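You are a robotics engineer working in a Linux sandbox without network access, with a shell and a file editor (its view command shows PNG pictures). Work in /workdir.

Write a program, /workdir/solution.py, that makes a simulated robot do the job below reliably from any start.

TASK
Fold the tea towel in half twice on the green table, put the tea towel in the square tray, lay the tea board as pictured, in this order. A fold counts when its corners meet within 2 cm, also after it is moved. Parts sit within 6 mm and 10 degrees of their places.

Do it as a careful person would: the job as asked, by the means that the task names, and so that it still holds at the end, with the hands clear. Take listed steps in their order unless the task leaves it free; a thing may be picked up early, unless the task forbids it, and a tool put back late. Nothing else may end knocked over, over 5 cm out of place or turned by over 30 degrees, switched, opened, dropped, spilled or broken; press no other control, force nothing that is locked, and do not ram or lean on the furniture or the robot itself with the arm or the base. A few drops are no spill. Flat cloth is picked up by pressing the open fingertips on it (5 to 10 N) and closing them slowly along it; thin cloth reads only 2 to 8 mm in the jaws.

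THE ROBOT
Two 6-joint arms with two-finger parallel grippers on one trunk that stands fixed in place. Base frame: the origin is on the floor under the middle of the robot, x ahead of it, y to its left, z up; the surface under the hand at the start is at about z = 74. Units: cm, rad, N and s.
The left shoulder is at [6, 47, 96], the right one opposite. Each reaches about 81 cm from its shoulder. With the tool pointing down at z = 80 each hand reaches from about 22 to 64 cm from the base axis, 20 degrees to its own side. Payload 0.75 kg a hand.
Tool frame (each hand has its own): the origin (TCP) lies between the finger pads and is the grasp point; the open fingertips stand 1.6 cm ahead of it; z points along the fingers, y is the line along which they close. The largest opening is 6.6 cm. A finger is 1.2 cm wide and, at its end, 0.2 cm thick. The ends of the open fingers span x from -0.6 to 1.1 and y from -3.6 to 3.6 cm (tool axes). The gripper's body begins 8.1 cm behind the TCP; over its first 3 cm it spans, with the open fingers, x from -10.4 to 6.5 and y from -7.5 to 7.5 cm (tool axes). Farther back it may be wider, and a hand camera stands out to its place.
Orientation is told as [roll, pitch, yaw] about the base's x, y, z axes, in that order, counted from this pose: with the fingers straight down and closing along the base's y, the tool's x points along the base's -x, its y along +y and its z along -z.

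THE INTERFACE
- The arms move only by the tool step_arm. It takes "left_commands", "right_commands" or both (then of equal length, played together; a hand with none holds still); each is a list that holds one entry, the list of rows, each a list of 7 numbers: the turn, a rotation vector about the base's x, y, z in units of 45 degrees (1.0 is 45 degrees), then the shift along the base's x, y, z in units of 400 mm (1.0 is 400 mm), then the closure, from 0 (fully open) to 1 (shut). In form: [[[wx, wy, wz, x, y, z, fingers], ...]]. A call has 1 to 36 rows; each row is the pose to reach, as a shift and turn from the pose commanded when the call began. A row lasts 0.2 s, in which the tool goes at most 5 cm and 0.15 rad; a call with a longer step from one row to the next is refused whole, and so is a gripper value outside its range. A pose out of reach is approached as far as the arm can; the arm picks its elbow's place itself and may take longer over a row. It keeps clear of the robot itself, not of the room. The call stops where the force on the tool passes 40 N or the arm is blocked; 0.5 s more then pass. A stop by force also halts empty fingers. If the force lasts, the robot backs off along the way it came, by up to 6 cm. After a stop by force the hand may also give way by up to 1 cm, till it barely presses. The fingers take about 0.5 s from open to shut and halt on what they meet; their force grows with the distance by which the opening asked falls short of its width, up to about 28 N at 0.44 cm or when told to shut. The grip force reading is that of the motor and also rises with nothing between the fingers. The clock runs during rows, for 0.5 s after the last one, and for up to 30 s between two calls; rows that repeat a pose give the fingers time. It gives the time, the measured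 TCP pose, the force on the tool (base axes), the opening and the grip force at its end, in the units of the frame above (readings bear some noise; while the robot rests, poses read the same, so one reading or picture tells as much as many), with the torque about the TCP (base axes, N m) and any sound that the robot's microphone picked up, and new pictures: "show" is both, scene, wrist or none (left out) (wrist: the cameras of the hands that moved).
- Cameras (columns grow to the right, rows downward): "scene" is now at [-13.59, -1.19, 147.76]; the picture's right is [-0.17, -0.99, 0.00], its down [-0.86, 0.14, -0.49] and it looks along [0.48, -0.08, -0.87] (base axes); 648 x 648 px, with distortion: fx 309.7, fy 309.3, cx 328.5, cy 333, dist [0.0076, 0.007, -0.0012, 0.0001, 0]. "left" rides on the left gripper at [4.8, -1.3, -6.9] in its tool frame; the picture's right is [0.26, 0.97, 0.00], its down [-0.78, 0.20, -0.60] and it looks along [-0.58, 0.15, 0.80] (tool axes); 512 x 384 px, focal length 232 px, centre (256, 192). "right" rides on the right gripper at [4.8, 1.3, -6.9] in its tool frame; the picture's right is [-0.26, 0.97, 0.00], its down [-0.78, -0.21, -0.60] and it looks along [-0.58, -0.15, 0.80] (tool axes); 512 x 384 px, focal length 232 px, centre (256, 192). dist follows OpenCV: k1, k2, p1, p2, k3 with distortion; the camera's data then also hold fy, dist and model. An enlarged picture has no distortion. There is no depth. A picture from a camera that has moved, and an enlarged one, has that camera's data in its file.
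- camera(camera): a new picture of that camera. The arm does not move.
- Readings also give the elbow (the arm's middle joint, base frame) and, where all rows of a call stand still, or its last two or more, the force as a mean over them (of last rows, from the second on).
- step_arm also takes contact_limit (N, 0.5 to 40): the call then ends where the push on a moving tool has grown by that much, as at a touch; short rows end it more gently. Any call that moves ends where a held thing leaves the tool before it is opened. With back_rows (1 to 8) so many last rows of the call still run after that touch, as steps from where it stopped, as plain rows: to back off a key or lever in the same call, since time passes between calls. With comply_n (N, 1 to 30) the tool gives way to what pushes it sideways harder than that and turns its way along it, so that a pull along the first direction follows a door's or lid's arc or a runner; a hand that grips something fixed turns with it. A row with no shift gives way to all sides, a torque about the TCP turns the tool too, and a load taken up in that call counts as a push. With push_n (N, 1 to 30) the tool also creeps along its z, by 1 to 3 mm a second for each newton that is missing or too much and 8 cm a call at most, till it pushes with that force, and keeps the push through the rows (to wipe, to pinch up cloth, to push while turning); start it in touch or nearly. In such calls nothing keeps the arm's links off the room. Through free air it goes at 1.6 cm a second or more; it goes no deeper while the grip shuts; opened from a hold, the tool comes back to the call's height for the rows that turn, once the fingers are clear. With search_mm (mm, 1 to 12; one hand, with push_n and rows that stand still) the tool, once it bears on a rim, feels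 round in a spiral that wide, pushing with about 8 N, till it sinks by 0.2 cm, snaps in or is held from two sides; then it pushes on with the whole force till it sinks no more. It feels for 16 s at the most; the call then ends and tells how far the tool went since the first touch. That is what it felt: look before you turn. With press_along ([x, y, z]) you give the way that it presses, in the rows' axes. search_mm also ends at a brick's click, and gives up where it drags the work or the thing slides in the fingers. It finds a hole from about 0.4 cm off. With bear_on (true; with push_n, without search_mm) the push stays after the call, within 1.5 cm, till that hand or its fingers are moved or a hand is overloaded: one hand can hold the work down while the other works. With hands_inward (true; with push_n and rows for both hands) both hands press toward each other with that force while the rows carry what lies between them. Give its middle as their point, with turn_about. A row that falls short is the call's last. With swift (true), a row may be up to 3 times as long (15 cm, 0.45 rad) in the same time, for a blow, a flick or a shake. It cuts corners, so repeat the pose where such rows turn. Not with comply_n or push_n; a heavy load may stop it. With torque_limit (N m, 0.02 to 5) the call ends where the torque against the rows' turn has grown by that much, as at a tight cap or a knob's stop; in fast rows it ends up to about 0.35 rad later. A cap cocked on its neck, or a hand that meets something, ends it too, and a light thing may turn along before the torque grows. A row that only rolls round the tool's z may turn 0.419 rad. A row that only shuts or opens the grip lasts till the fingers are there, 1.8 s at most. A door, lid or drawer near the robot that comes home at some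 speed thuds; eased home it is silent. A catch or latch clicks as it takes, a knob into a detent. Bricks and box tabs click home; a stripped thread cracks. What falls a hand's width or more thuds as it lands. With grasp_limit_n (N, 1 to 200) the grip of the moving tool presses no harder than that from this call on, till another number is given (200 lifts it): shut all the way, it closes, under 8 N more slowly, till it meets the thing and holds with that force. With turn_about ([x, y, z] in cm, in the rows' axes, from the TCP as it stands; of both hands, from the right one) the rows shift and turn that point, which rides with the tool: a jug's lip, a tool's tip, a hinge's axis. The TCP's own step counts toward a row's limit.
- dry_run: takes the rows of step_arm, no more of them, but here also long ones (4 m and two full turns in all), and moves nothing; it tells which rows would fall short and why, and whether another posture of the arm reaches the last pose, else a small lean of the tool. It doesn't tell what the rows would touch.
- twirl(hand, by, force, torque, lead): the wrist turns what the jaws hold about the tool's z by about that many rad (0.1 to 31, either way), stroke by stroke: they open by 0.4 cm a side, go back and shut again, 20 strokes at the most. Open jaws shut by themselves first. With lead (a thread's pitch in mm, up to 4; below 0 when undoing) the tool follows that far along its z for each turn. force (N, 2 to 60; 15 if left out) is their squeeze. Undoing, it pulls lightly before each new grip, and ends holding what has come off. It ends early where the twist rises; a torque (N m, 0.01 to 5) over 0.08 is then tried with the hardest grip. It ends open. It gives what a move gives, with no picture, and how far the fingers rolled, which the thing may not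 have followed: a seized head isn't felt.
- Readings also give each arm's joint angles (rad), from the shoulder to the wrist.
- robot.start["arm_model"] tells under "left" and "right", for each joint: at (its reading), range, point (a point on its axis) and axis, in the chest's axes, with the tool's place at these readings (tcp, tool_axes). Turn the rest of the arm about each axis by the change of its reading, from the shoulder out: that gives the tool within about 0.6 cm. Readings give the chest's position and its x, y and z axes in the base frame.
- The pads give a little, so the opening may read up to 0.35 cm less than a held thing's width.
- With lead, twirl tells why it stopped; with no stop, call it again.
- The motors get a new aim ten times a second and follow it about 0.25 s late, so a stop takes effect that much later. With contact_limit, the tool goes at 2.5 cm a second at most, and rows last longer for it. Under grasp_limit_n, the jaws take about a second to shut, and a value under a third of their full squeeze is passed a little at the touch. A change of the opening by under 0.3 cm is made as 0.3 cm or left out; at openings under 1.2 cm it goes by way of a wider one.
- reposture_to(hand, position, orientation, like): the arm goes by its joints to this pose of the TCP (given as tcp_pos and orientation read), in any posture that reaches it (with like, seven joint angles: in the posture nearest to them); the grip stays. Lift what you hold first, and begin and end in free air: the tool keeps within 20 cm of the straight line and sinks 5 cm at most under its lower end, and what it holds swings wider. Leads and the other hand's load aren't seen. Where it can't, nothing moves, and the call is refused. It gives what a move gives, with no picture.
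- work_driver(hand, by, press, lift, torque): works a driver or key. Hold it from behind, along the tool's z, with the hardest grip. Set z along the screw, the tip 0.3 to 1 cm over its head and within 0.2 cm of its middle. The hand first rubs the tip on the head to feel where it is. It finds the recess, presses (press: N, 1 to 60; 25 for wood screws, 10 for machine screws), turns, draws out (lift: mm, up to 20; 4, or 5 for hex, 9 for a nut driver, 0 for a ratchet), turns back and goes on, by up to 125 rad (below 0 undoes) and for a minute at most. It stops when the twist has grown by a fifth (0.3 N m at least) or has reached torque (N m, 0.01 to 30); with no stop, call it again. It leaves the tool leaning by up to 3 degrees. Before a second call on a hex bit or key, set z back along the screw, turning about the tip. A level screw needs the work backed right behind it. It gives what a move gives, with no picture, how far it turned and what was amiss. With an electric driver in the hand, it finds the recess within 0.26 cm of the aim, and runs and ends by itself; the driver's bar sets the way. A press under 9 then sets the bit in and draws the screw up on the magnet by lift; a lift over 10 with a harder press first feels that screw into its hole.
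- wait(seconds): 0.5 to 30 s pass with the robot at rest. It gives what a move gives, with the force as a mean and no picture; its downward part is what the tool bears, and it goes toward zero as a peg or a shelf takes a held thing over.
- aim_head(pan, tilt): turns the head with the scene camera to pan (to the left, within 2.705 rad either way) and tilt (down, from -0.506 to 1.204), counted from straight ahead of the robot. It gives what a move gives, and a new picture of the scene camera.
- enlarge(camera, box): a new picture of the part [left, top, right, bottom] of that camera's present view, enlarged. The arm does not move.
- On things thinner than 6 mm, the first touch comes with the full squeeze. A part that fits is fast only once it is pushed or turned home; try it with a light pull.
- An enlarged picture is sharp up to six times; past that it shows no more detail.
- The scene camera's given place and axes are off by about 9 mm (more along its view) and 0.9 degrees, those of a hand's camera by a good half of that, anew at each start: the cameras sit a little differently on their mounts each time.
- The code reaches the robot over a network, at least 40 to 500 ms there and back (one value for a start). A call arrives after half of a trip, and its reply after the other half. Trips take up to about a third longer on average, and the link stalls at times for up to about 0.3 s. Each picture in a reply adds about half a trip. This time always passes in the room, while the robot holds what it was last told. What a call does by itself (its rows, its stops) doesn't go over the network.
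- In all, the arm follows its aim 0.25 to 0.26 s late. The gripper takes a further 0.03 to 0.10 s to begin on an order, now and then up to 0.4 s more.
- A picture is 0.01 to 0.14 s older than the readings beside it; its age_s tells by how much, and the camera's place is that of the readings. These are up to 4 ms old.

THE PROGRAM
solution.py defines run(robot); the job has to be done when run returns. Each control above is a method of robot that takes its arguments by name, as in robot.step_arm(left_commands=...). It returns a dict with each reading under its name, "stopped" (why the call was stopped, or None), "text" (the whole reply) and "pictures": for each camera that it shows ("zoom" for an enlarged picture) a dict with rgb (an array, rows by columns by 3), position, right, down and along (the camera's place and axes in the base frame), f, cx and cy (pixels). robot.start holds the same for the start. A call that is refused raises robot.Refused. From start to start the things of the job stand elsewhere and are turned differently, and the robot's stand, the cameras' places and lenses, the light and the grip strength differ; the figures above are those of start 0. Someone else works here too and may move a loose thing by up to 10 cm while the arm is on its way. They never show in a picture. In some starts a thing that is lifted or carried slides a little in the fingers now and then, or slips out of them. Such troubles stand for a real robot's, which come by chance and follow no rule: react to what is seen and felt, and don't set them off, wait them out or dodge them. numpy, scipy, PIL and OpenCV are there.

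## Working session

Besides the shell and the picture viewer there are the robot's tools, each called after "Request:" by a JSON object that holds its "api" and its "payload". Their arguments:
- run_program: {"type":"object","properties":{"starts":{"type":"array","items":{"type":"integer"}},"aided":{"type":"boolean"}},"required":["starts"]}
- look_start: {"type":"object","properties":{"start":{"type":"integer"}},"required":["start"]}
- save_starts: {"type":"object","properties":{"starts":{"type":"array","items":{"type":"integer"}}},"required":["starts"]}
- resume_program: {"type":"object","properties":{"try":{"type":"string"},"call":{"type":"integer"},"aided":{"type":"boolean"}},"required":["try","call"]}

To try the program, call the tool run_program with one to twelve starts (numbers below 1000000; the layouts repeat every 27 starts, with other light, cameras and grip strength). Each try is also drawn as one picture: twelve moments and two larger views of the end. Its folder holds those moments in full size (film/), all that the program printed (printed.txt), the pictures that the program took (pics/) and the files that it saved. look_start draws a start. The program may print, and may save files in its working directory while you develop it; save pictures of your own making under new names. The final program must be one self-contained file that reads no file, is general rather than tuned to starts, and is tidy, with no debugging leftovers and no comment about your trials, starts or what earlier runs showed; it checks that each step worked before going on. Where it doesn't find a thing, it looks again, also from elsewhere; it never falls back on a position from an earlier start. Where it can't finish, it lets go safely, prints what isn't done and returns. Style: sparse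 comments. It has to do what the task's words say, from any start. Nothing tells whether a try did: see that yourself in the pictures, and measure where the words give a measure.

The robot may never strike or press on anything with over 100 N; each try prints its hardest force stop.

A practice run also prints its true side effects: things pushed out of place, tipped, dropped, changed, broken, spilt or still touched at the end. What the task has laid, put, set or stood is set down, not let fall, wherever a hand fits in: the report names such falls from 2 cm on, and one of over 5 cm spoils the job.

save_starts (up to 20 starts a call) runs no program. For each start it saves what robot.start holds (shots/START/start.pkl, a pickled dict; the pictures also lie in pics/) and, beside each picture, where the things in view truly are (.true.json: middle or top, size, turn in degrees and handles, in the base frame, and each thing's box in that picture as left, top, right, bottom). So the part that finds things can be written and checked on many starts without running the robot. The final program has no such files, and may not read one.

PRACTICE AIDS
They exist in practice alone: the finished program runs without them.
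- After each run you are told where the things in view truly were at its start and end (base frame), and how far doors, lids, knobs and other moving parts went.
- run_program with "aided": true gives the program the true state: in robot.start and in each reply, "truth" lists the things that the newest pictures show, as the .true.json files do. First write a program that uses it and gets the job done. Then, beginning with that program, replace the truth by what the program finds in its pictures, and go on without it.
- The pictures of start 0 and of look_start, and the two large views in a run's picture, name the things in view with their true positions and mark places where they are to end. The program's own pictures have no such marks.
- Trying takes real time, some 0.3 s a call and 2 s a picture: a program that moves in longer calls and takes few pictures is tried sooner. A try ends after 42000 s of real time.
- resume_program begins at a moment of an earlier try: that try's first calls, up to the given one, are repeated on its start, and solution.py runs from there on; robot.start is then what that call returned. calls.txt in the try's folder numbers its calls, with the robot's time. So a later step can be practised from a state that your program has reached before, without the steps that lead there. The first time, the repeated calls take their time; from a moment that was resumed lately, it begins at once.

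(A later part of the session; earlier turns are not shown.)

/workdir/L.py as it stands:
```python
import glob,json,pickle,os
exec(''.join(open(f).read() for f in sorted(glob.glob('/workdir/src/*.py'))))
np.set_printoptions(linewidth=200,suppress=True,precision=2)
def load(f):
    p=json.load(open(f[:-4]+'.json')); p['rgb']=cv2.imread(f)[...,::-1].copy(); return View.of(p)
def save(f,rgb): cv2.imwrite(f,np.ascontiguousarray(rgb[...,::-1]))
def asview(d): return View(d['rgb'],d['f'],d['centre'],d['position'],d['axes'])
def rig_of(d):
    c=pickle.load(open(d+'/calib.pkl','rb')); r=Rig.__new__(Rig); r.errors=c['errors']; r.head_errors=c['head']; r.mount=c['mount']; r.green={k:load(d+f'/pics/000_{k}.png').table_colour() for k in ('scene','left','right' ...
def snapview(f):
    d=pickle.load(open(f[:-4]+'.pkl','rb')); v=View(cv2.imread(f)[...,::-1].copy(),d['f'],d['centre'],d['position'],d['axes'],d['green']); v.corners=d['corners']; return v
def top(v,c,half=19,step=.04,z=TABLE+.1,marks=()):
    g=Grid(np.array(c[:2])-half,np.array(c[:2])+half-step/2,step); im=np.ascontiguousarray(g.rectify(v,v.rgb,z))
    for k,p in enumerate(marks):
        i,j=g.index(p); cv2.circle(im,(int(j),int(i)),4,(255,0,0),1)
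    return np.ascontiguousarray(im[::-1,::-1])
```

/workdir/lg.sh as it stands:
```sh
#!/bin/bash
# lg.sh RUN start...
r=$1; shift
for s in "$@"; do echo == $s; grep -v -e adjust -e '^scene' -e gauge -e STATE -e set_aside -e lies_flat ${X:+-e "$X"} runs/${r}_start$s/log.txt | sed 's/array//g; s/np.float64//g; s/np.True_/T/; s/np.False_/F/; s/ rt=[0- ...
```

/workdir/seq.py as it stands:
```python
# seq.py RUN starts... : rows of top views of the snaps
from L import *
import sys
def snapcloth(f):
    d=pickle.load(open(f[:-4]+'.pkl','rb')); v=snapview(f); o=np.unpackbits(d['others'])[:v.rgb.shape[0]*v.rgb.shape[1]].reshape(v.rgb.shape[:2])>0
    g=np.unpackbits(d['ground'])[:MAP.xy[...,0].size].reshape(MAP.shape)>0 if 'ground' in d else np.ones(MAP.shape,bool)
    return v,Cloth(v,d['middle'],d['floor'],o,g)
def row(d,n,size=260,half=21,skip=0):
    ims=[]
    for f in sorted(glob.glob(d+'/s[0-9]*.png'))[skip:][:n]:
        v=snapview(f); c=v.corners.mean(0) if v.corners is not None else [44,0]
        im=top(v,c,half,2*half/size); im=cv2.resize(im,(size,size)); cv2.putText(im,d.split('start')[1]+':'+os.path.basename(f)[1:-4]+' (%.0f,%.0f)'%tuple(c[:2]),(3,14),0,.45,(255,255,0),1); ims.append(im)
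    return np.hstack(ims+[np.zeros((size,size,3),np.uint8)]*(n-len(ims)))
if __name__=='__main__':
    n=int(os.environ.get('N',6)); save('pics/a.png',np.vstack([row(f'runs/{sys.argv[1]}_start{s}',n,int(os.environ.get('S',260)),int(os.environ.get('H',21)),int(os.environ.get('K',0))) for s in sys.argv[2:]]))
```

Request:
{"api": "run_program", "payload": {"starts": [0,1,3,4,5,7,9,14,18,21,23,24], "aided": true}}

```text
start 0: the program ran to its end; ended at 383 s after 190 calls; force stops 0; side effects: none; picture: runs/060_start0/film.png
truly, at the start (base frame, cm): tea towel middle [51.6, -11.9, 75.8], its own corners [[45.7, -4.6, 74.1], [46.5, -14.3, 74.1], [60.8, -20.5, 74.1], [60.4, -1.5, 74.1]], 34% lying open; green table top [58.8, 15.0, 74.0], turned 90.0 degrees; basket top [58.9, 24.0, 74.5], turned -91.0 degrees; bamboo tea board middle [44.6, -37.8, 75.1], turned -85.0 degrees; cup stand middle [30.4, 26.9, 74.6], turned 100.0 degrees; celadon cup middle [38.9, 29.9, 76.0], turned -96.0 degrees; cup stand middle [38.1, 2.0, 74.6], turned 83.0 degrees; celadon cup middle [40.8, 17.5, 76.0], turned 118.0 degrees; cup stand middle [30.4, 16.2, 74.6], turned 74.0 degrees; celadon cup middle [39.6, -19.7, 76.0], turned 100.0 degrees; small clay pot middle [76.0, -44.0, 76.8], turned -60.0 degrees; steel infuser middle [50.8, -0.4, 75.8], turned 100.0 degrees; clay lid middle [65.2, -36.2, 75.5], turned -104.0 degrees; thumb nut middle [30.8, 38.0, 74.5], turned -90.0 degrees; thumb nut middle [35.8, 38.0, 74.5], turned -90.0 degrees; square tray middle [58.9, 24.0, 75.5], turned -91.0 degrees
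truly, at the end (base frame, cm): tea towel middle [47.4, -3.6, 74.5], its own corners [[35.4, 11.4, 74.8], [33.8, -16.6, 74.2], [57.4, -18.3, 74.1], [59.5, 7.7, 74.1]], 80% lying open; green table top [58.8, 15.0, 74.0], turned 90.0 degrees; basket top [58.9, 24.0, 74.5], turned -91.0 degrees; bamboo tea board middle [44.6, -37.8, 75.1], turned -85.0 degrees; cup stand middle [30.4, 26.9, 74.6], turned 100.0 degrees; celadon cup middle [38.9, 29.9, 76.0], turned -96.0 degrees; cup stand middle [36.9, 23.1, 74.6], turned 72.0 degrees; celadon cup middle [40.8, 17.5, 76.0], turned 118.0 degrees; cup stand middle [30.4, 16.2, 74.6], turned 74.0 degrees; celadon cup middle [29.2, -24.0, 76.0], turned 100.0 degrees; small clay pot middle [76.0, -44.0, 76.8], turned -60.0 degrees; steel infuser middle [44.0, 24.7, 75.8], turned 80.0 degrees; clay lid middle [65.2, -36.2, 75.5], turned -104.0 degrees; thumb nut middle [30.8, 43.0, 74.5], turned -90.0 degrees; cell clamp middle [32.8, 49.2, 74.4], turned -90.0 degrees; thumb nut middle [35.8, 43.0, 74.5], turned -90.0 degrees
INSET 3.6
trouble enough

start 1: the program ran to its end; ended at 392 s after 212 calls; force stops 0; side effects: none; picture: runs/060_start1/film.png
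truly, at the start (base frame, cm): tea towel middle [51.6, -11.9, 75.8], its own corners [[45.7, -4.6, 74.1], [46.5, -14.3, 74.1], [60.8, -20.5, 74.1], [60.4, -1.5, 74.1]], 34% lying open; green table top [58.8, 15.0, 74.0], turned 90.0 degrees; basket top [55.4, 16.0, 74.5], turned 91.0 degrees; bamboo tea board middle [43.8, -43.5, 75.1], turned -89.0 degrees; cup stand middle [31.6, 31.9, 74.6], turned -108.0 degrees; celadon cup middle [54.0, 34.1, 76.0], turned 166.0 degrees; cup stand middle [34.5, 16.5, 74.6], turned -161.0 degrees; celadon cup middle [30.3, -11.2, 76.0], turned 68.0 degrees; cup stand middle [35.4, -24.0, 74.6], turned -119.0 degrees; celadon cup middle [39.1, 0.4, 76.0], turned 145.0 degrees; small clay pot middle [71.3, -43.5, 76.8], turned 16.0 degrees; steel infuser middle [46.1, -27.1, 75.8], turned 53.0 degrees; clay lid middle [66.7, -15.8, 75.5], turned -70.0 degrees; square tray middle [55.4, 16.0, 75.5], turned 91.0 degrees; tea set leaflet middle [82.7, -15.5, 87.3], turned -90.0 degrees; thumb nut middle [35.8, 38.0, 74.5], turned -90.0 degrees
truly, at the end (base frame, cm): tea towel middle [45.2, -9.9, 74.4], its own corners [[32.5, 4.2, 74.2], [33.5, -23.9, 74.1], [55.9, -23.6, 74.5], [55.3, 1.6, 74.1]], 79% lying open; green table top [58.8, 15.0, 74.0], turned 90.0 degrees; basket top [55.4, 16.0, 74.5], turned 91.0 degrees; bamboo tea board middle [43.8, -43.5, 75.1], turned -89.0 degrees; cup stand middle [31.6, 31.9, 74.6], turned -108.0 degrees; celadon cup middle [54.0, 34.1, 76.0], turned 166.0 degrees; cup stand middle [34.5, 16.5, 74.6], turned -161.0 degrees; celadon cup middle [29.3, 22.3, 76.0], turned 137.0 degrees; cup stand middle [64.2, -39.1, 74.6], turned 161.0 degrees; celadon cup middle [39.1, 23.2, 76.0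], turned 155.0 degrees; small clay pot middle [71.3, -43.5, 76.8], turned 16.0 degrees; steel infuser middle [63.4, -50.4, 75.8], turned 34.0 degrees; clay lid middle [66.7, -15.8, 75.5], turned -70.0 degrees; thumb nut middle [30.8, 43.0, 74.5], turned -90.0 degrees; cell clamp middle [32.8, 49.2, 74.4], turned -90.0 degrees; thumb nut middle [35.8, 43.0, 74.5], turned -90.0 degrees
INSET 3.6
trouble enough

start 3: the program ran to its end; ended at 344 s after 197 calls; force stops 0; side effects: none; picture: runs/060_start3/film.png
truly, at the start (base frame, cm): tea towel middle [49.8, 0.8, 75.6], its own corners [[45.0, 6.6, 74.3], [45.0, -2.9, 74.1], [57.5, -6.3, 74.1], [60.0, 10.5, 74.1]], 34% lying open; green table top [58.8, 25.0, 74.0], turned 90.0 degrees; basket top [67.7, 32.2, 74.5], turned -72.0 degrees; bamboo tea board middle [43.8, -33.5, 75.1], turned -90.0 degrees; cup stand middle [40.7, 36.2, 74.6], turned -63.0 degrees; celadon cup middle [40.3, 26.6, 76.0], turned -166.0 degrees; cup stand middle [36.9, 13.0, 74.6], turned 34.0 degrees; celadon cup middle [53.2, 11.0, 76.0], turned 4.0 degrees; cup stand middle [38.0, -13.0, 74.6], turned 94.0 degrees; celadon cup middle [30.2, 22.6, 76.0], turned -152.0 degrees; small clay pot middle [72.4, -39.3, 76.8], turned 57.0 degrees; steel infuser middle [47.2, -12.2, 75.8], turned 70.0 degrees; clay lid middle [65.3, -21.0, 75.5], turned -42.0 degrees
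truly, at the end (base frame, cm): tea towel middle [40.4, 2.0, 74.5], its own corners [[52.7, 16.7, 74.2], [26.4, 11.9, 74.1], [27.7, -8.4, 74.1], [54.0, -5.9, 75.1]], 78% lying open; green table top [58.8, 25.0, 74.0], turned 90.0 degrees; basket top [67.7, 32.2, 74.5], turned -72.0 degrees; bamboo tea board middle [43.8, -33.5, 75.1], turned -90.0 degrees; cup stand middle [40.7, 36.2, 74.6], turned -63.0 degrees; celadon cup middle [40.3, 26.6, 76.0], turned -166.0 degrees; cup stand middle [33.3, 30.4, 74.6], turned 33.0 degrees; celadon cup middle [52.1, 30.3, 76.0], turned 24.0 degrees; cup stand middle [63.5, -40.0, 74.6], turned 54.0 degrees; celadon cup middle [30.2, 22.6, 76.0], turned -152.0 degrees; small clay pot middle [72.4, -39.3, 76.8], turned 57.0 degrees; steel infuser middle [47.7, 23.5, 75.8], turned 140.0 degrees; clay lid middle [65.3, -21.0, 75.5], turned -42.0 degrees; thumb nut middle [30.8, 48.0, 74.5], turned -90.0 degrees; thumb nut middle [35.8, 48.0, 74.5], turned -90.0 degrees; thumb nut middle [30.8, 53.0, 74.5], turned -90.0 degrees
INSET 2.1
trouble enough

start 4: the program ran to its end; ended at 348 s after 192 calls; force stops 0; side effects: none; picture: runs/060_start4/film.png
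truly, at the start (base frame, cm): tea towel middle [46.6, 3.1, 75.8], its own corners [[40.7, 10.4, 74.1], [41.5, 0.7, 74.1], [55.8, -5.5, 74.1], [55.4, 13.5, 74.1]], 34% lying open; green table top [53.8, 30.0, 74.0], turned 90.0 degrees; basket top [41.5, 38.1, 74.5], turned -85.0 degrees; bamboo tea board middle [40.7, -20.4, 75.1], turned 92.0 degrees; cup stand middle [22.6, 33.6, 74.6], turned 172.0 degrees; celadon cup middle [60.9, 22.3, 76.0], turned 113.0 degrees; cup stand middle [31.6, 6.0, 74.6], turned 159.0 degrees; celadon cup middle [52.8, 20.5, 76.0], turned -7.0 degrees; cup stand middle [29.8, 16.6, 74.6], turned -100.0 degrees; celadon cup middle [39.4, 17.8, 76.0], turned 163.0 degrees; small clay pot middle [72.2, -31.2, 76.8], turned 138.0 degrees; steel infuser middle [44.8, -39.0, 75.8], turned -159.0 degrees; clay lid middle [60.8, -14.1, 75.5], turned -99.0 degrees; square tray middle [41.5, 38.1, 75.5], turned -85.0 degrees; orange fuse middle [47.3, 55.5, 75.1], turned -90.0 degrees; circuit board middle [38.8, 55.5, 75.0], turned -90.0 degrees
truly, at the end (base frame, cm): tea towel middle [48.9, 5.4, 75.2], its own corners [[34.2, 1.9, 74.1], [57.6, 8.3, 74.1], [63.5, 3.8, 74.1], [55.0, 11.0, 74.1]], 41% lying open; green table top [53.8, 30.0, 74.0], turned 90.0 degrees; basket top [41.5, 38.1, 74.5], turned -85.0 degrees; bamboo tea board middle [40.7, -20.4, 75.1], turned 92.0 degrees; cup stand middle [22.6, 33.6, 74.6], turned 172.0 degrees; celadon cup middle [64.7, 43.7, 76.0], turned 93.0 degrees; cup stand middle [57.5, 47.0, 74.6], turned -142.0 degrees; celadon cup middle [27.4, 27.9, 76.0], turned -26.0 degrees; cup stand middle [58.1, 38.7, 74.6], turned -80.0 degrees; celadon cup middle [59.0, 30.7, 76.0], turned -176.0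 degrees; small clay pot middle [72.2, -31.2, 76.8], turned 138.0 degrees; steel infuser middle [44.8, -39.0, 75.8], turned -159.0 degrees; clay lid middle [60.8, -14.1, 75.5], turned -99.0 degrees; thumb nut middle [30.8, 53.0, 74.5], turned -90.0 degrees; thumb nut middle [25.8, 53.0, 74.5], turned -90.0 degrees; thumb nut middle [30.8, 58.0, 74.5], turned -90.0 degrees
INSET 3.6
flat after 3
fold1 [3.7, 7.4]

start 5: the program ran to its end; ended at 364 s after 202 calls; force stops 0; side effects: none; picture: runs/060_start5/film.png
truly, at the start (base frame, cm): tea towel middle [51.6, -11.9, 75.8], its own corners [[45.7, -4.6, 74.1], [46.5, -14.3, 74.1], [60.8, -20.5, 74.1], [60.4, -1.5, 74.1]], 34% lying open; green table top [58.8, 15.0, 74.0], turned 90.0 degrees; basket top [59.4, 11.7, 74.5], turned -6.0 degrees; bamboo tea board middle [42.8, -43.1, 75.1], turned -92.0 degrees; cup stand middle [35.9, 31.9, 74.6], turned 167.0 degrees; celadon cup middle [51.8, 33.2, 76.0], turned 112.0 degrees; cup stand middle [39.7, 22.2, 74.6], turned -88.0 degrees; celadon cup middle [39.3, -3.4, 76.0], turned 90.0 degrees; cup stand middle [37.5, -14.5, 74.6], turned 176.0 degrees; celadon cup middle [40.8, 11.3, 76.0], turned -113.0 degrees; small clay pot middle [72.7, -46.0, 76.8], turned 111.0 degrees; steel infuser middle [65.5, -32.0, 75.8], turned -68.0 degrees; clay lid middle [46.0, -21.0, 75.5], turned 93.0 degrees; square tray middle [59.4, 11.7, 75.5], turned -6.0 degrees
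truly, at the end (base frame, cm): tea towel middle [44.9, -16.2, 74.3], its own corners [[31.3, -2.3, 74.1], [32.4, -30.5, 74.1], [57.4, -28.9, 74.1], [56.1, -2.7, 74.1]], 87% lying open; green table top [58.8, 15.0, 74.0], turned 90.0 degrees; basket top [59.4, 11.7, 74.5], turned -6.0 degrees; bamboo tea board middle [42.8, -43.1, 75.1], turned -92.0 degrees; cup stand middle [35.9, 31.9, 74.6], turned 167.0 degrees; celadon cup middle [51.8, 33.2, 76.0], turned 112.0 degrees; cup stand middle [39.7, 22.2, 74.6], turned -88.0 degrees; celadon cup middle [34.7, 15.9, 76.0], turned 100.0 degrees; cup stand middle [62.9, -45.2, 74.6], turned 126.0 degrees; celadon cup middle [44.5, 16.0, 76.0], turned -103.0 degrees; small clay pot middle [72.7, -46.0, 76.8], turned 111.0 degrees; steel infuser middle [65.5, -32.0, 75.8], turned -68.0 degrees; clay lid middle [62.3, -38.1, 75.5], turned 43.0 degrees; thumb nut middle [30.8, 43.0, 74.5], turned -90.0 degrees; thumb nut middle [35.8, 43.0, 74.5], turned -90.0 degrees; cell clamp middle [32.8, 49.2, 74.4], turned -90.0 degrees
INSET 3.6
trouble enough

start 7: the program ran to its end; ended at 357 s after 200 calls; force stops 0; side effects: none; picture: runs/060_start7/film.png
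truly, at the start (base frame, cm): tea towel middle [46.6, -6.8, 75.8], its own corners [[40.7, 0.4, 74.1], [41.5, -9.3, 74.1], [55.8, -15.5, 74.1], [55.4, 3.5, 74.1]], 34% lying open; green table top [53.8, 20.0, 74.0], turned 90.0 degrees; basket top [52.6, 26.5, 74.5], turned -90.0 degrees; bamboo tea board middle [37.1, -31.2, 75.1], turned -3.0 degrees; cup stand middle [27.8, 21.9, 74.6], turned 163.0 degrees; celadon cup middle [32.1, 34.9, 76.0], turned -74.0 degrees; cup stand middle [33.3, -6.7, 74.6], turned -144.0 degrees; celadon cup middle [54.4, 7.4, 76.0], turned 84.0 degrees; cup stand middle [25.6, 3.5, 74.6], turned 75.0 degrees; celadon cup middle [36.4, 8.7, 76.0], turned 90.0 degrees; small clay pot middle [74.1, -36.3, 76.8], turned -171.0 degrees; steel infuser middle [59.9, -40.0, 75.8], turned -9.0 degrees; clay lid middle [63.9, -26.7, 75.5], turned 17.0 degrees; square tray middle [52.6, 26.5, 75.5], turned -90.0 degrees; thumb nut middle [30.8, 43.0, 74.5], turned -90.0 degrees
truly, at the end (base frame, cm): tea towel middle [45.2, -0.1, 74.3], its own corners [[31.7, 13.9, 74.1], [32.6, -14.3, 74.3], [57.6, -13.8, 74.1], [57.7, 13.7, 74.1]], 88% lying open; green table top [53.8, 20.0, 74.0], turned 90.0 degrees; basket top [52.6, 26.5, 74.5], turned -90.0 degrees; bamboo tea board middle [37.1, -31.2, 75.1], turned -3.0 degrees; cup stand middle [27.8, 21.9, 74.6], turned 163.0 degrees; celadon cup middle [32.1, 34.9, 76.0], turned -74.0 degrees; cup stand middle [52.5, -32.1, 74.6], turned 177.0 degrees; celadon cup middle [27.5, 29.2, 76.0], turned 145.0 degrees; cup stand middle [53.1, -23.6, 74.6], turned 36.0 degrees; celadon cup middle [36.8, 23.1, 76.0], turned 101.0 degrees; small clay pot middle [74.1, -36.3, 76.8], turned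 -171.0 degrees; steel infuser middle [59.9, -40.0, 75.8], turned -9.0 degrees; clay lid middle [63.9, -26.7, 75.5], turned 17.0 degrees; thumb nut middle [30.8, 43.0, 74.5], turned -90.0 degrees; thumb nut middle [30.8, 48.0, 74.5], turned -90.0 degrees; thumb nut middle [25.8, 43.0, 74.5], turned -90.0 degrees
INSET 3.6
trouble enough

start 9: the program ran to its end; ended at 436 s after 217 calls; force stops 0; side effects: none; picture: runs/060_start9/film.png
truly, at the start (base frame, cm): tea towel middle [46.0, -16.0, 75.7], its own corners [[43.0, -7.9, 74.1], [47.5, -15.6, 74.1], [53.1, -25.1, 74.1], [53.6, -7.2, 74.1]], 36% lying open; green table top [58.8, 15.0, 74.0], turned 90.0 degrees; basket top [60.2, 25.4, 74.5], turned -85.0 degrees; bamboo tea board middle [41.8, -40.0, 75.1], turned -96.0 degrees; cup stand middle [40.1, 16.9, 74.6], turned 83.0 degrees; celadon cup middle [29.1, 16.2, 76.0], turned 101.0 degrees; cup stand middle [30.1, -7.5, 74.6], turned 42.0 degrees; celadon cup middle [53.4, 4.2, 76.0], turned -99.0 degrees; cup stand middle [30.1, 3.7, 74.6], turned 94.0 degrees; celadon cup middle [42.0, 5.3, 76.0], turned -24.0 degrees; small clay pot middle [63.0, -43.7, 76.8], turned -92.0 degrees; steel infuser middle [67.1, -16.3, 75.8], turned 3.0 degrees; clay lid middle [65.7, -30.7, 75.5], turned -67.0 degrees; thumb nut middle [35.8, 38.0, 74.5], turned -90.0 degrees; thumb nut middle [30.8, 38.0, 74.5], turned -90.0 degrees; square tray middle [60.2, 25.4, 75.5], turned -85.0 degrees
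truly, at the end (base frame, cm): tea towel middle [61.4, 26.2, 74.9], its own corners [[54.8, 19.1, 75.1], [56.2, 18.5, 74.6], [55.0, 19.7, 74.6], [54.6, 20.3, 76.2]], 27% lying open; green table top [58.8, 15.0, 74.0], turned 90.0 degrees; basket top [60.2, 25.4, 74.5], turned -85.0 degrees; bamboo tea board middle [41.8, -40.0, 75.1], turned -96.0 degrees; cup stand middle [40.1, 16.9, 74.6], turned 83.0 degrees; celadon cup middle [29.1, 16.2, 76.0], turned 101.0 degrees; cup stand middle [29.0, 28.7, 74.6], turned 2.0 degrees; celadon cup middle [43.8, 32.7, 76.0], turned -119.0 degrees; cup stand middle [42.3, 24.8, 74.6], turned 124.0 degrees; celadon cup middle [34.3, 22.5, 76.0], turned -14.0 degrees; small clay pot middle [63.0, -43.7, 76.8], turned -92.0 degrees; steel infuser middle [67.1, -16.3, 75.8], turned 3.0 degrees; clay lid middle [65.7, -30.7, 75.5], turned -67.0 degrees; thumb nut middle [30.8, 43.0, 74.5], turned -90.0 degrees; thumb nut middle [35.8, 43.0, 74.5], turned -90.0 degrees; cell clamp middle [32.8, 49.2, 74.4], turned -90.0 degrees
INSET 2.1
flat after 3
fold1 [0.7, 3.5]
fold2 2.6 [[-1.0, 1.4, 0.3], [0.0, 0.0, 0.0], [1.6, 1.6, 0.0], [0.4, 2.1, 0.8]]
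tray 2.5 [[-1.1, 0.0, 0.7], [0.0, 0.0, 0.0], [-1.4, 1.2, 0.0], [-1.3, 2.0, 0.9]]
coax 2.8 [[-1.2, 0.7, 0.5], [0.0, 0.0, 0.0], [-1.2, 1.2, 0.0], [-1.5, 1.8, 1.5]]
coax 2.9 [[-1.4, 0.6, 0.5], [0.0, 0.0, 0.0], [-1.2, 1.2, 0.0], [-1.6, 1.8, 1.6]]

start 14: the program ran to its end; ended at 306 s after 178 calls; force stops 0; side effects: none; picture: runs/060_start14/film.png
truly, at the start (base frame, cm): tea towel middle [50.2, -4.2, 75.9], its own corners [[45.4, 4.7, 74.1], [46.4, -7.1, 74.1], [57.8, -11.8, 74.1], [59.2, 6.2, 74.1]], 34% lying open; green table top [58.8, 25.0, 74.0], turned 90.0 degrees; basket top [56.6, 32.5, 74.5], turned -88.0 degrees; bamboo tea board middle [43.8, -33.5, 75.1], turned -90.0 degrees; cup stand middle [32.3, 32.2, 74.6], turned -50.0 degrees; celadon cup middle [33.9, 41.7, 76.0], turned 36.0 degrees; cup stand middle [35.4, 7.7, 74.6], turned -57.0 degrees; celadon cup middle [41.1, 33.1, 76.0], turned -87.0 degrees; cup stand middle [28.7, 20.9, 74.6], turned -93.0 degrees; celadon cup middle [50.2, 12.7, 76.0], turned 129.0 degrees; small clay pot middle [72.6, -35.0, 76.8], turned 148.0 degrees; steel infuser middle [64.6, 11.3, 75.8], turned 162.0 degrees; clay lid middle [51.5, -14.4, 75.5], turned 83.0 degrees; square tray middle [56.6, 32.5, 75.5], turned -88.0 degrees; thumb nut middle [35.8, 48.0, 74.5], turned -90.0 degrees; circuit board middle [43.8, 50.5, 75.0], turned -90.0 degrees
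truly, at the end (base frame, cm): tea towel middle [57.4, 27.5, 76.1], its own corners [[51.0, 16.2, 74.1], [54.8, 21.5, 74.1], [52.0, 25.0, 74.6], [52.3, 30.4, 74.6]], 30% lying open; green table top [58.8, 25.0, 74.0], turned 90.0 degrees; basket top [56.6, 32.5, 74.5], turned -88.0 degrees; bamboo tea board middle [43.8, -33.5, 75.1], turned -90.0 degrees; cup stand middle [32.3, 32.2, 74.6], turned -50.0 degrees; celadon cup middle [33.9, 41.7, 76.0], turned 36.0 degrees; cup stand middle [36.4, 23.6, 74.6], turned -48.0 degrees; celadon cup middle [41.1, 33.1, 76.0], turned -87.0 degrees; cup stand middle [28.7, 20.9, 74.6], turned -93.0 degrees; celadon cup middle [41.6, 40.5, 76.0], turned 129.0 degrees; small clay pot middle [72.6, -35.0, 76.8], turned 148.0 degrees; steel infuser middle [64.6, 11.3, 75.8], turned 162.0 degrees; clay lid middle [63.3, -40.7, 75.5], turned 53.0 degrees; thumb nut middle [30.8, 48.0, 74.5], turned -90.0 degrees; thumb nut middle [35.8, 48.0, 74.5], turned -90.0 degrees; thumb nut middle [30.8, 53.0, 74.5], turned -90.0 degrees
INSET 2.1
flat after 2
fold1 [1.7, 1.7]
fold2 13.2 [[-10.0, 0.2, 0.8], [0.0, 0.0, 0.0], [-1.8, 10.5, 0.3], [-4.5, 3.2, 0.0]]
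tray 14.3 [[0.0, 0.0, 0.0], [3.8, 5.3, 0.0], [1.0, 8.8, 0.5], [1.3, 14.2, 0.5]]

start 18: the program ran to its end; ended at 376 s after 188 calls; force stops 0; side effects: none; picture: runs/060_start18/film.png
truly, at the start (base frame, cm): tea towel middle [51.6, -11.8, 75.8], its own corners [[45.7, -4.6, 74.1], [46.5, -14.3, 74.1], [60.8, -20.5, 74.1], [60.4, -1.5, 74.1]], 34% lying open; green table top [58.8, 15.0, 74.0], turned 90.0 degrees; basket top [57.6, 12.7, 74.5], turned -12.0 degrees; bamboo tea board middle [42.0, -42.1, 75.1], turned -96.0 degrees; cup stand middle [65.3, 30.9, 74.6], turned -176.0 degrees; celadon cup middle [42.6, 30.9, 76.0], turned 112.0 degrees; cup stand middle [31.2, 27.1, 74.6], turned 148.0 degrees; celadon cup middle [40.7, 22.6, 76.0], turned -88.0 degrees; cup stand middle [37.8, -2.5, 74.6], turned -138.0 degrees; celadon cup middle [32.9, 12.2, 76.0], turned 34.0 degrees; small clay pot middle [71.8, -43.8, 76.8], turned 179.0 degrees; steel infuser middle [47.1, -21.9, 75.8], turned 56.0 degrees; clay lid middle [56.7, -25.6, 75.5], turned -26.0 degrees; square tray middle [57.6, 12.7, 75.5], turned -12.0 degrees; thumb nut middle [35.8, 38.0, 74.5], turned -90.0 degrees; thumb nut middle [30.8, 38.0, 74.5], turned -90.0 degrees
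truly, at the end (base frame, cm): tea towel middle [40.8, -8.9, 74.7], its own corners [[55.1, -2.8, 74.1], [54.5, -2.5, 74.1], [29.4, -10.7, 74.9], [27.3, -2.2, 74.2]], 46% lying open; green table top [58.8, 15.0, 74.0], turned 90.0 degrees; basket top [57.6, 12.7, 74.5], turned -12.0 degrees; bamboo tea board middle [42.0, -42.1, 75.1], turned -96.0 degrees; cup stand middle [65.3, 30.9, 74.6], turned -176.0 degrees; celadon cup middle [42.6, 30.9, 76.0], turned 112.0 degrees; cup stand middle [31.2, 27.1, 74.6], turned 148.0 degrees; celadon cup middle [40.7, 22.6, 76.0], turned -88.0 degrees; cup stand middle [29.5, 19.5, 74.6], turned -98.0 degrees; celadon cup middle [32.9, 12.2, 76.0], turned 34.0 degrees; small clay pot middle [71.8, -43.8, 76.8], turned 179.0 degrees; steel infuser middle [61.7, -40.5, 75.8], turned 16.0 degrees; clay lid middle [61.4, -48.1, 75.5], turned -46.0 degrees; thumb nut middle [30.8, 43.0, 74.5], turned -90.0 degrees; cell clamp middle [32.8, 49.2, 74.4], turned -90.0 degrees; thumb nut middle [35.8, 43.0, 74.5], turned -90.0 degrees
INSET 3.6
flat after 5
fold1 [0.7, 8.8]

start 21: the program crashed; ended at 31 s after 20 calls; force stops 0; side effects: none; picture: runs/060_start21/film.png
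truly, at the start (base frame, cm): tea towel middle [49.3, -3.1, 75.6], its own corners [[38.1, 1.9, 76.2], [45.6, -5.1, 74.1], [58.8, -11.0, 74.1], [56.5, 8.2, 74.1]], 40% lying open; green table top [58.8, 25.0, 74.0], turned 90.0 degrees; basket top [60.7, 35.9, 74.5], turned -96.0 degrees; bamboo tea board middle [42.6, -31.4, 75.1], turned -89.0 degrees; cup stand middle [38.8, 14.8, 74.6], turned 118.0 degrees; celadon cup middle [29.0, 26.9, 76.0], turned -70.0 degrees; cup stand middle [36.3, 39.1, 74.6], turned -18.0 degrees; celadon cup middle [52.4, 16.1, 76.0], turned 98.0 degrees; cup stand middle [42.5, 23.9, 74.6], turned 107.0 degrees; celadon cup middle [35.8, 3.0, 76.0], turned 75.0 degrees; small clay pot middle [70.4, -36.2, 76.8], turned -6.0 degrees; steel infuser middle [49.1, -15.0, 75.8], turned 46.0 degrees; clay lid middle [66.9, -12.7, 75.5], turned -85.0 degrees; square tray middle [60.7, 35.9, 75.5], turned -96.0 degrees; thumb nut middle [35.8, 48.0, 74.5], turned -90.0 degrees; thumb nut middle [30.8, 48.0, 74.5], turned -90.0 degrees
truly, at the end (base frame, cm): tea towel middle [49.3, -3.1, 75.6], its own corners [[38.1, 1.9, 76.2], [45.6, -5.1, 74.1], [58.8, -11.0, 74.1], [56.5, 8.2, 74.1]], 40% lying open; green table top [58.8, 25.0, 74.0], turned 90.0 degrees; basket top [60.7, 35.9, 74.5], turned -96.0 degrees; bamboo tea board middle [42.6, -31.4, 75.1], turned -89.0 degrees; cup stand middle [38.8, 14.8, 74.6], turned 118.0 degrees; celadon cup middle [29.0, 26.9, 76.0], turned -70.0 degrees; cup stand middle [36.3, 39.1, 74.6], turned -18.0 degrees; celadon cup middle [52.4, 16.1, 76.0], turned 98.0 degrees; cup stand middle [42.5, 23.9, 74.6], turned 107.0 degrees; celadon cup middle [35.8, 3.0, 76.0], turned 75.0 degrees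; small clay pot middle [70.4, -36.2, 76.8], turned -6.0 degrees; steel infuser middle [49.1, -15.0, 75.8], turned 46.0 degrees; clay lid middle [66.9, -12.7, 75.5], turned -85.0 degrees
Traceback (most recent call last):
  File "solution.py", line 2179, in run
    robot,rig,scene=begin(robot); watch_folder(); trace(Porter,'set_aside')
                    ~~~~~^^^^^^^
  File "solution.py", line 2075, in begin
    scene=Scene(rig,board,rig.calibrated('scene',pano)); dump_cal(rig,board,pano=pano.__dict__)
  File "solution.py", line 839, in __init__
    self.study(view)
    ~~~~~~~~~~^^^^^^
  File "solution.py", line 851, in study
    raise Trouble("the tray is not in sight")
<run_path>.Trouble: the tray is not in sight

start 23: the program ran to its end; ended at 438 s after 221 calls; force stops 0; side effects: none; picture: runs/060_start23/film.png
truly, at the start (base frame, cm): tea towel middle [51.6, -16.9, 75.8], its own corners [[45.7, -9.6, 74.1], [46.5, -19.3, 74.1], [60.8, -25.5, 74.1], [60.4, -6.5, 74.1]], 34% lying open; green table top [58.8, 10.0, 74.0], turned 90.0 degrees; basket top [58.0, 5.0, 74.5], turned 1.0 degrees; bamboo tea board middle [42.7, -47.6, 75.1], turned -92.0 degrees; cup stand middle [32.7, 25.8, 74.6], turned 56.0 degrees; celadon cup middle [44.0, 27.4, 76.0], turned -157.0 degrees; cup stand middle [33.8, 15.6, 74.6], turned -41.0 degrees; celadon cup middle [33.1, -17.8, 76.0], turned 90.0 degrees; cup stand middle [41.8, -5.3, 74.6], turned -95.0 degrees; celadon cup middle [39.9, 5.0, 76.0], turned 157.0 degrees; small clay pot middle [78.7, -51.9, 76.8], turned -159.0 degrees; steel infuser middle [67.0, -30.6, 75.8], turned -82.0 degrees; clay lid middle [54.7, -28.4, 75.5], turned 171.0 degrees; square tray middle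 [58.0, 5.0, 75.5], turned 1.0 degrees; thumb nut middle [35.8, 33.0, 74.5], turned -90.0 degrees; thumb nut middle [30.8, 33.0, 74.5], turned -90.0 degrees
truly, at the end (base frame, cm): tea towel middle [42.3, -17.7, 75.5], its own corners [[42.1, -20.4, 74.1], [45.9, -30.2, 74.9], [47.6, -13.3, 74.1], [43.6, -6.3, 74.1]], 26% lying open; green table top [58.8, 10.0, 74.0], turned 90.0 degrees; basket top [58.0, 5.0, 74.5], turned 1.0 degrees; bamboo tea board middle [42.7, -47.6, 75.1], turned -92.0 degrees; cup stand middle [32.7, 25.8, 74.6], turned 56.0 degrees; celadon cup middle [44.0, 27.4, 76.0], turned -157.0 degrees; cup stand middle [33.8, 15.6, 74.6], turned -41.0 degrees; celadon cup middle [62.5, -54.5, 76.0], turned 31.0 degrees; cup stand middle [49.5, 20.9, 74.6], turned -105.0 degrees; celadon cup middle [41.8, 16.5, 76.0], turned 167.0 degrees; small clay pot middle [78.7, -51.9, 76.8], turned -159.0 degrees; steel infuser middle [67.0, -30.6, 75.8], turned -82.0 degrees; clay lid middle [62.4, -47.0, 75.5], turned 142.0 degrees; cell clamp middle [32.8, 44.2, 74.4], turned -90.0 degrees; cell clamp middle [32.8, 49.0, 74.4], turned -90.0 degrees; thumb nut middle [30.8, 38.0, 74.5], turned -90.0 degrees
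INSET 3.6
trouble enough

start 24: the program ran to its end; ended at 577 s after 283 calls; force stops 0; side effects: none; picture: runs/060_start24/film.png
truly, at the start (base frame, cm): tea towel middle [51.6, -21.9, 75.8], its own corners [[45.7, -14.6, 74.1], [46.5, -24.3, 74.1], [60.8, -30.5, 74.1], [60.4, -11.5, 74.1]], 34% lying open; green table top [58.8, 5.0, 74.0], turned 90.0 degrees; basket top [58.0, 12.2, 74.5], turned 2.0 degrees; bamboo tea board middle [44.6, -42.0, 75.1], turned 89.0 degrees; cup stand middle [41.2, -0.6, 74.6], turned -108.0 degrees; celadon cup middle [38.1, 19.0, 76.0], turned -106.0 degrees; cup stand middle [35.6, -14.3, 74.6], turned 176.0 degrees; celadon cup middle [31.3, 6.6, 76.0], turned 116.0 degrees; cup stand middle [40.1, -25.6, 74.6], turned 77.0 degrees; celadon cup middle [53.0, -5.4, 76.0], turned 32.0 degrees; small clay pot middle [73.8, -55.8, 76.8], turned -139.0 degrees; steel infuser middle [66.1, -29.2, 75.8], turned -83.0 degrees; clay lid middle [67.0, -42.5, 75.5], turned -86.0 degrees; thumb nut middle [35.8, 28.0, 74.5], turned -90.0 degrees; thumb nut middle [30.8, 28.0, 74.5], turned -90.0 degrees; square tray middle [58.0, 12.2, 75.5], turned 2.0 degrees
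truly, at the end (base frame, cm): tea towel middle [40.6, -11.7, 74.7], its own corners [[26.2, -7.3, 74.1], [53.4, -5.1, 74.1], [52.1, -3.9, 74.1], [28.0, -7.1, 74.3]], 43% lying open; green table top [58.8, 5.0, 74.0], turned 90.0 degrees; basket top [58.0, 12.2, 74.5], turned 2.0 degrees; bamboo tea board middle [44.6, -42.0, 75.1], turned 89.0 degrees; cup stand middle [48.6, -57.6, 74.6], turned -169.0 degrees; celadon cup middle [38.1, 19.0, 76.0], turned -106.0 degrees; cup stand middle [32.2, -57.3, 74.6], turned 106.0 degrees; celadon cup middle [30.7, 16.5, 76.0], turned 127.0 degrees; cup stand middle [40.4, -57.3, 74.6], turned 28.0 degrees; celadon cup middle [60.8, -57.2, 76.0], turned -17.0 degrees; small clay pot middle [73.8, -55.8, 76.8], turned -139.0 degrees; steel infuser middle [66.1, -29.2, 75.8], turned -83.0 degrees; clay lid middle [67.0, -42.5, 75.5], turned -86.0 degrees; contact plate middle [32.8, 50.5, 75.5], turned -90.0 degrees; cell clamp middle [32.8, 44.0, 74.4], turned -90.0 degrees; contact plate middle [32.8, 54.5, 75.5], turned -90.0 degrees
INSET 3.6
flat after 7
fold1 [2.0, 2.4]
```

```bash
cd /workdir; N=8 S=230 python3 seq.py 060 0 1 5 7 18 24; cp pics/a.png pics/b.png;  N=8 S=230 python3 seq.py 060 3 4 9 14 23; X='flaws' W=230 ./lg.sh 060 0 7
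```

```text
== 0
zone [44. -4.4] /workdir/runs/060_start0 INSET 3.6
#74 t=113.5 SNAP [[45.3, -4.9, 0.1], [46.1, -14.6, 0.1], [60.4, -20.8, 0.1], [60.0, -1.8, 0.1]] top 79.7
#75-82 t=134.5 fetch -> True
#87 t=135.6 SNAP [[31.8, -3.8, 0.1], [40.0, -7.4, 0.1], [50.6, -11.1, 0.1], [49.6, 10.3, 0.1]] top 79.4
 plan 22.6 (1, F)
#93 t=155.4 pinch True [('left', ([48.56, 4.93]), 298, 30, 'tip-aim', ([0.23, 0.03, 0.34]), 0.29), ('right', ([48.48, -6.38]), 72, 42, 'tip-aim', ([-0.19, 0.06, 0.42]), 0.23)]
#95-102 t=170.1 stretch -> 23.17
#103-107 t=186.8 unpinch (left,right) 4.40 -> None
#112 t=188.0 SNAP [[32.3, 8.7, 0.2], [34.1, -19.6, 0.1], [58.4, -18.7, 0.1], [58.0, 6.2, 0.1]] top 76.3
 plan 34.0 (-1, T)
#123 t=213.8 pinch True [('left', ([36.12, 4.78]), -89, 12, 'tip-aim', ([-0.26, 0.08, 0.24]), 0.21), ('right', ([ 37.4, -15.5]), 92, 22, 'tip-aim', ([-0.04, 0.14, 0.34]), 0.21)]
#126-130 t=236.5 unpinch (left,right) 4.40 -> None
#135 t=237.6 SNAP [[27.8, 7.7, 0.7], [27.2, -16.1, 0.1], [52.9, -22.3, 0.1], [55.7, 5.6, 1.1]] top 76.9
 plan 34.1 (1, T)
#141 t=253.6 pinch True [('left', ([52.21, 2.74]), 284, 30, 'tip-aim', ([0.16, 0.11, 0.34]), 0.18), ('right', ([ 50.07, -18.1 ]), 86, 12, 'tip-aim', ([-0.38, -0.13, 0.2 ]), 0.21)]
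#144-148 t=279.8 unpinch (left,right) 4.40 -> None
#153 t=280.9 SNAP [[34.5, 9.8, 0.8], [34.7, -18.3, 0.2], [58.0, -18.8, 0.1], [59.0, 8.4, 0.3]] top 76.9
 plan 33.9 (-1, T)
#159 t=297.3 pinch True [('left', ([38.1 , 5.54]), -92, 22, 'tip-aim', ([ 0.29, -0.01, 0.31]), 0.21), ('right', ([ 38.49, -14.36]), 86, 12, 'tip-aim', ([-0.36, -0.13, 0.27]), 0.21)]
#162-166 t=323.9 unpinch (left,right) 4.40 -> None
#171 t=325.0 SNAP [[28.0, 8.7, 0.9], [26.1, -16.9, 0.2], [53.3, -19.8, 0.1], [53.3, 8.6, 1.3]] top 76.3
 plan 33.9 (1, T)
#177 t=341.8 pinch True [('left', ([50.07, 4.79]), 264, 30, 'tip-aim', ([-0.27, 0.1 , 0.31]), 0.18), ('right', ([ 50.2 , -15.39]), 89, 12, 'tip-aim', ([-0.35, -0.12, 0.23]), 0.21)]
#180-184 t=378.1 unpinch (left,right) 4.40 -> None
#189 t=379.2 SNAP [[35.0, 11.1, 0.8], [33.4, -16.9, 0.2], [57.0, -18.6, 0.1], [59.1, 7.4, 0.1]] top 76.9
== 7
zone [43.6 0. ] /workdir/runs/060_start7 INSET 3.6
#91 t=122.3 SNAP [[41.1, 0.4, 0.1], [41.9, -9.3, 0.1], [56.2, -15.5, 0.1], [55.8, 3.5, 0.1]] top 79.7
#92-99 t=140.0 fetch -> True
#104 t=140.9 SNAP [[36.5, 1.2, 0.1], [40.5, -7.5, 0.1], [49.9, -11.8, 0.1], [50.6, 9.3, 0.1]] top 79.8
 plan 23.1 (1, F)
#110 t=158.5 pinch True [('left', ([49.57, 3.72]), 295, 36, 'tip-aim', ([-0.03, 0.39, 0.36]), 0.59), ('right', ([48.25, -6.61]), 77, 36, 'tip-aim', ([0.01, 0.18, 0.56]), 0.17)]
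#112-118 t=170.8 stretch -> 19.59
#119-123 t=187.5 unpinch (left,right) 4.40 -> None
#128 t=188.5 SNAP [[31.9, 13.7, 0.2], [34.1, -14.4, 0.2], [58.1, -14.0, 0.1], [58.7, 14.2, 0.1]] top 75.5
 plan 33.9 (-1, T)
#134 t=206.6 pinch True [('left', ([35.62, 9.87]), -86, 22, 'tip-aim', ([-0.27, 0.12, 0.3 ]), 0.2), ('right', ([37.17, -9.85]), 95, 12, 'tip-aim', ([-0.37, -0.08, 0.39]), 0.53)]
#137-141 t=227.8 unpinch (left,right) 4.40 -> None
#146 t=228.8 SNAP [[28.1, 13.2, 0.1], [27.5, -10.1, 0.2], [52.6, -16.9, 0.1], [55.0, 11.5, 0.1]] top 76.9
 plan 33.9 (1, T)
#152 t=246.8 pinch True [('left', ([50.84, 7.42]), 266, 22, 'tip-aim', ([0.12, 0.01, 0.23]), 0.2), ('right', ([ 49.4 , -12.27]), 86, 12, 'tip-aim', ([-0.24, -0.14, 0.37]), 0.53)]
#155-159 t=268.0 unpinch (left,right) 4.40 -> None
#164 t=268.9 SNAP [[31.8, 13.8, 0.1], [32.5, -14.1, 0.3], [58.0, -13.9, 0.1], [58.4, 13.5, 0.1]] top 76.4
 plan 33.6 (-1, T)
#170 t=287.5 pinch True [('left', ([35.35, 9.06]), -97, 12, 'tip-aim', ([-0.04, -0.15, 0.21]), 0.17), ('right', ([ 36. , -10.33]), 92, 30, 'tip-aim', ([-0.44, -0.15, 0.5 ]), 0.49)]
#181 t=307.5 SNAP [[26.8, 13.3, 0.1], [26.6, -10.8, 0.3], [53.5, -14.4, 0.1], [53.4, 14.2, 0.1]] top 76.3
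 plan 34.1 (1, T)
#187 t=325.8 pinch True [('left', ([49.6 , 10.05]), 269, 22, 'tip-aim', ([-0.35, 0.28, 0.23]), 0.2), ('right', ([ 50. , -10.19]), 89, 12, 'tip-aim', ([-0.3 , -0.25, 0.37]), 0.49)]
#190-194 t=352.7 unpinch (left,right) 4.40 -> None
#199 t=353.6 SNAP [[32.1, 13.9, 0.1], [33.0, -14.3, 0.3], [58.0, -13.8, 0.1], [58.1, 13.7, 0.1]] top 76.8
```

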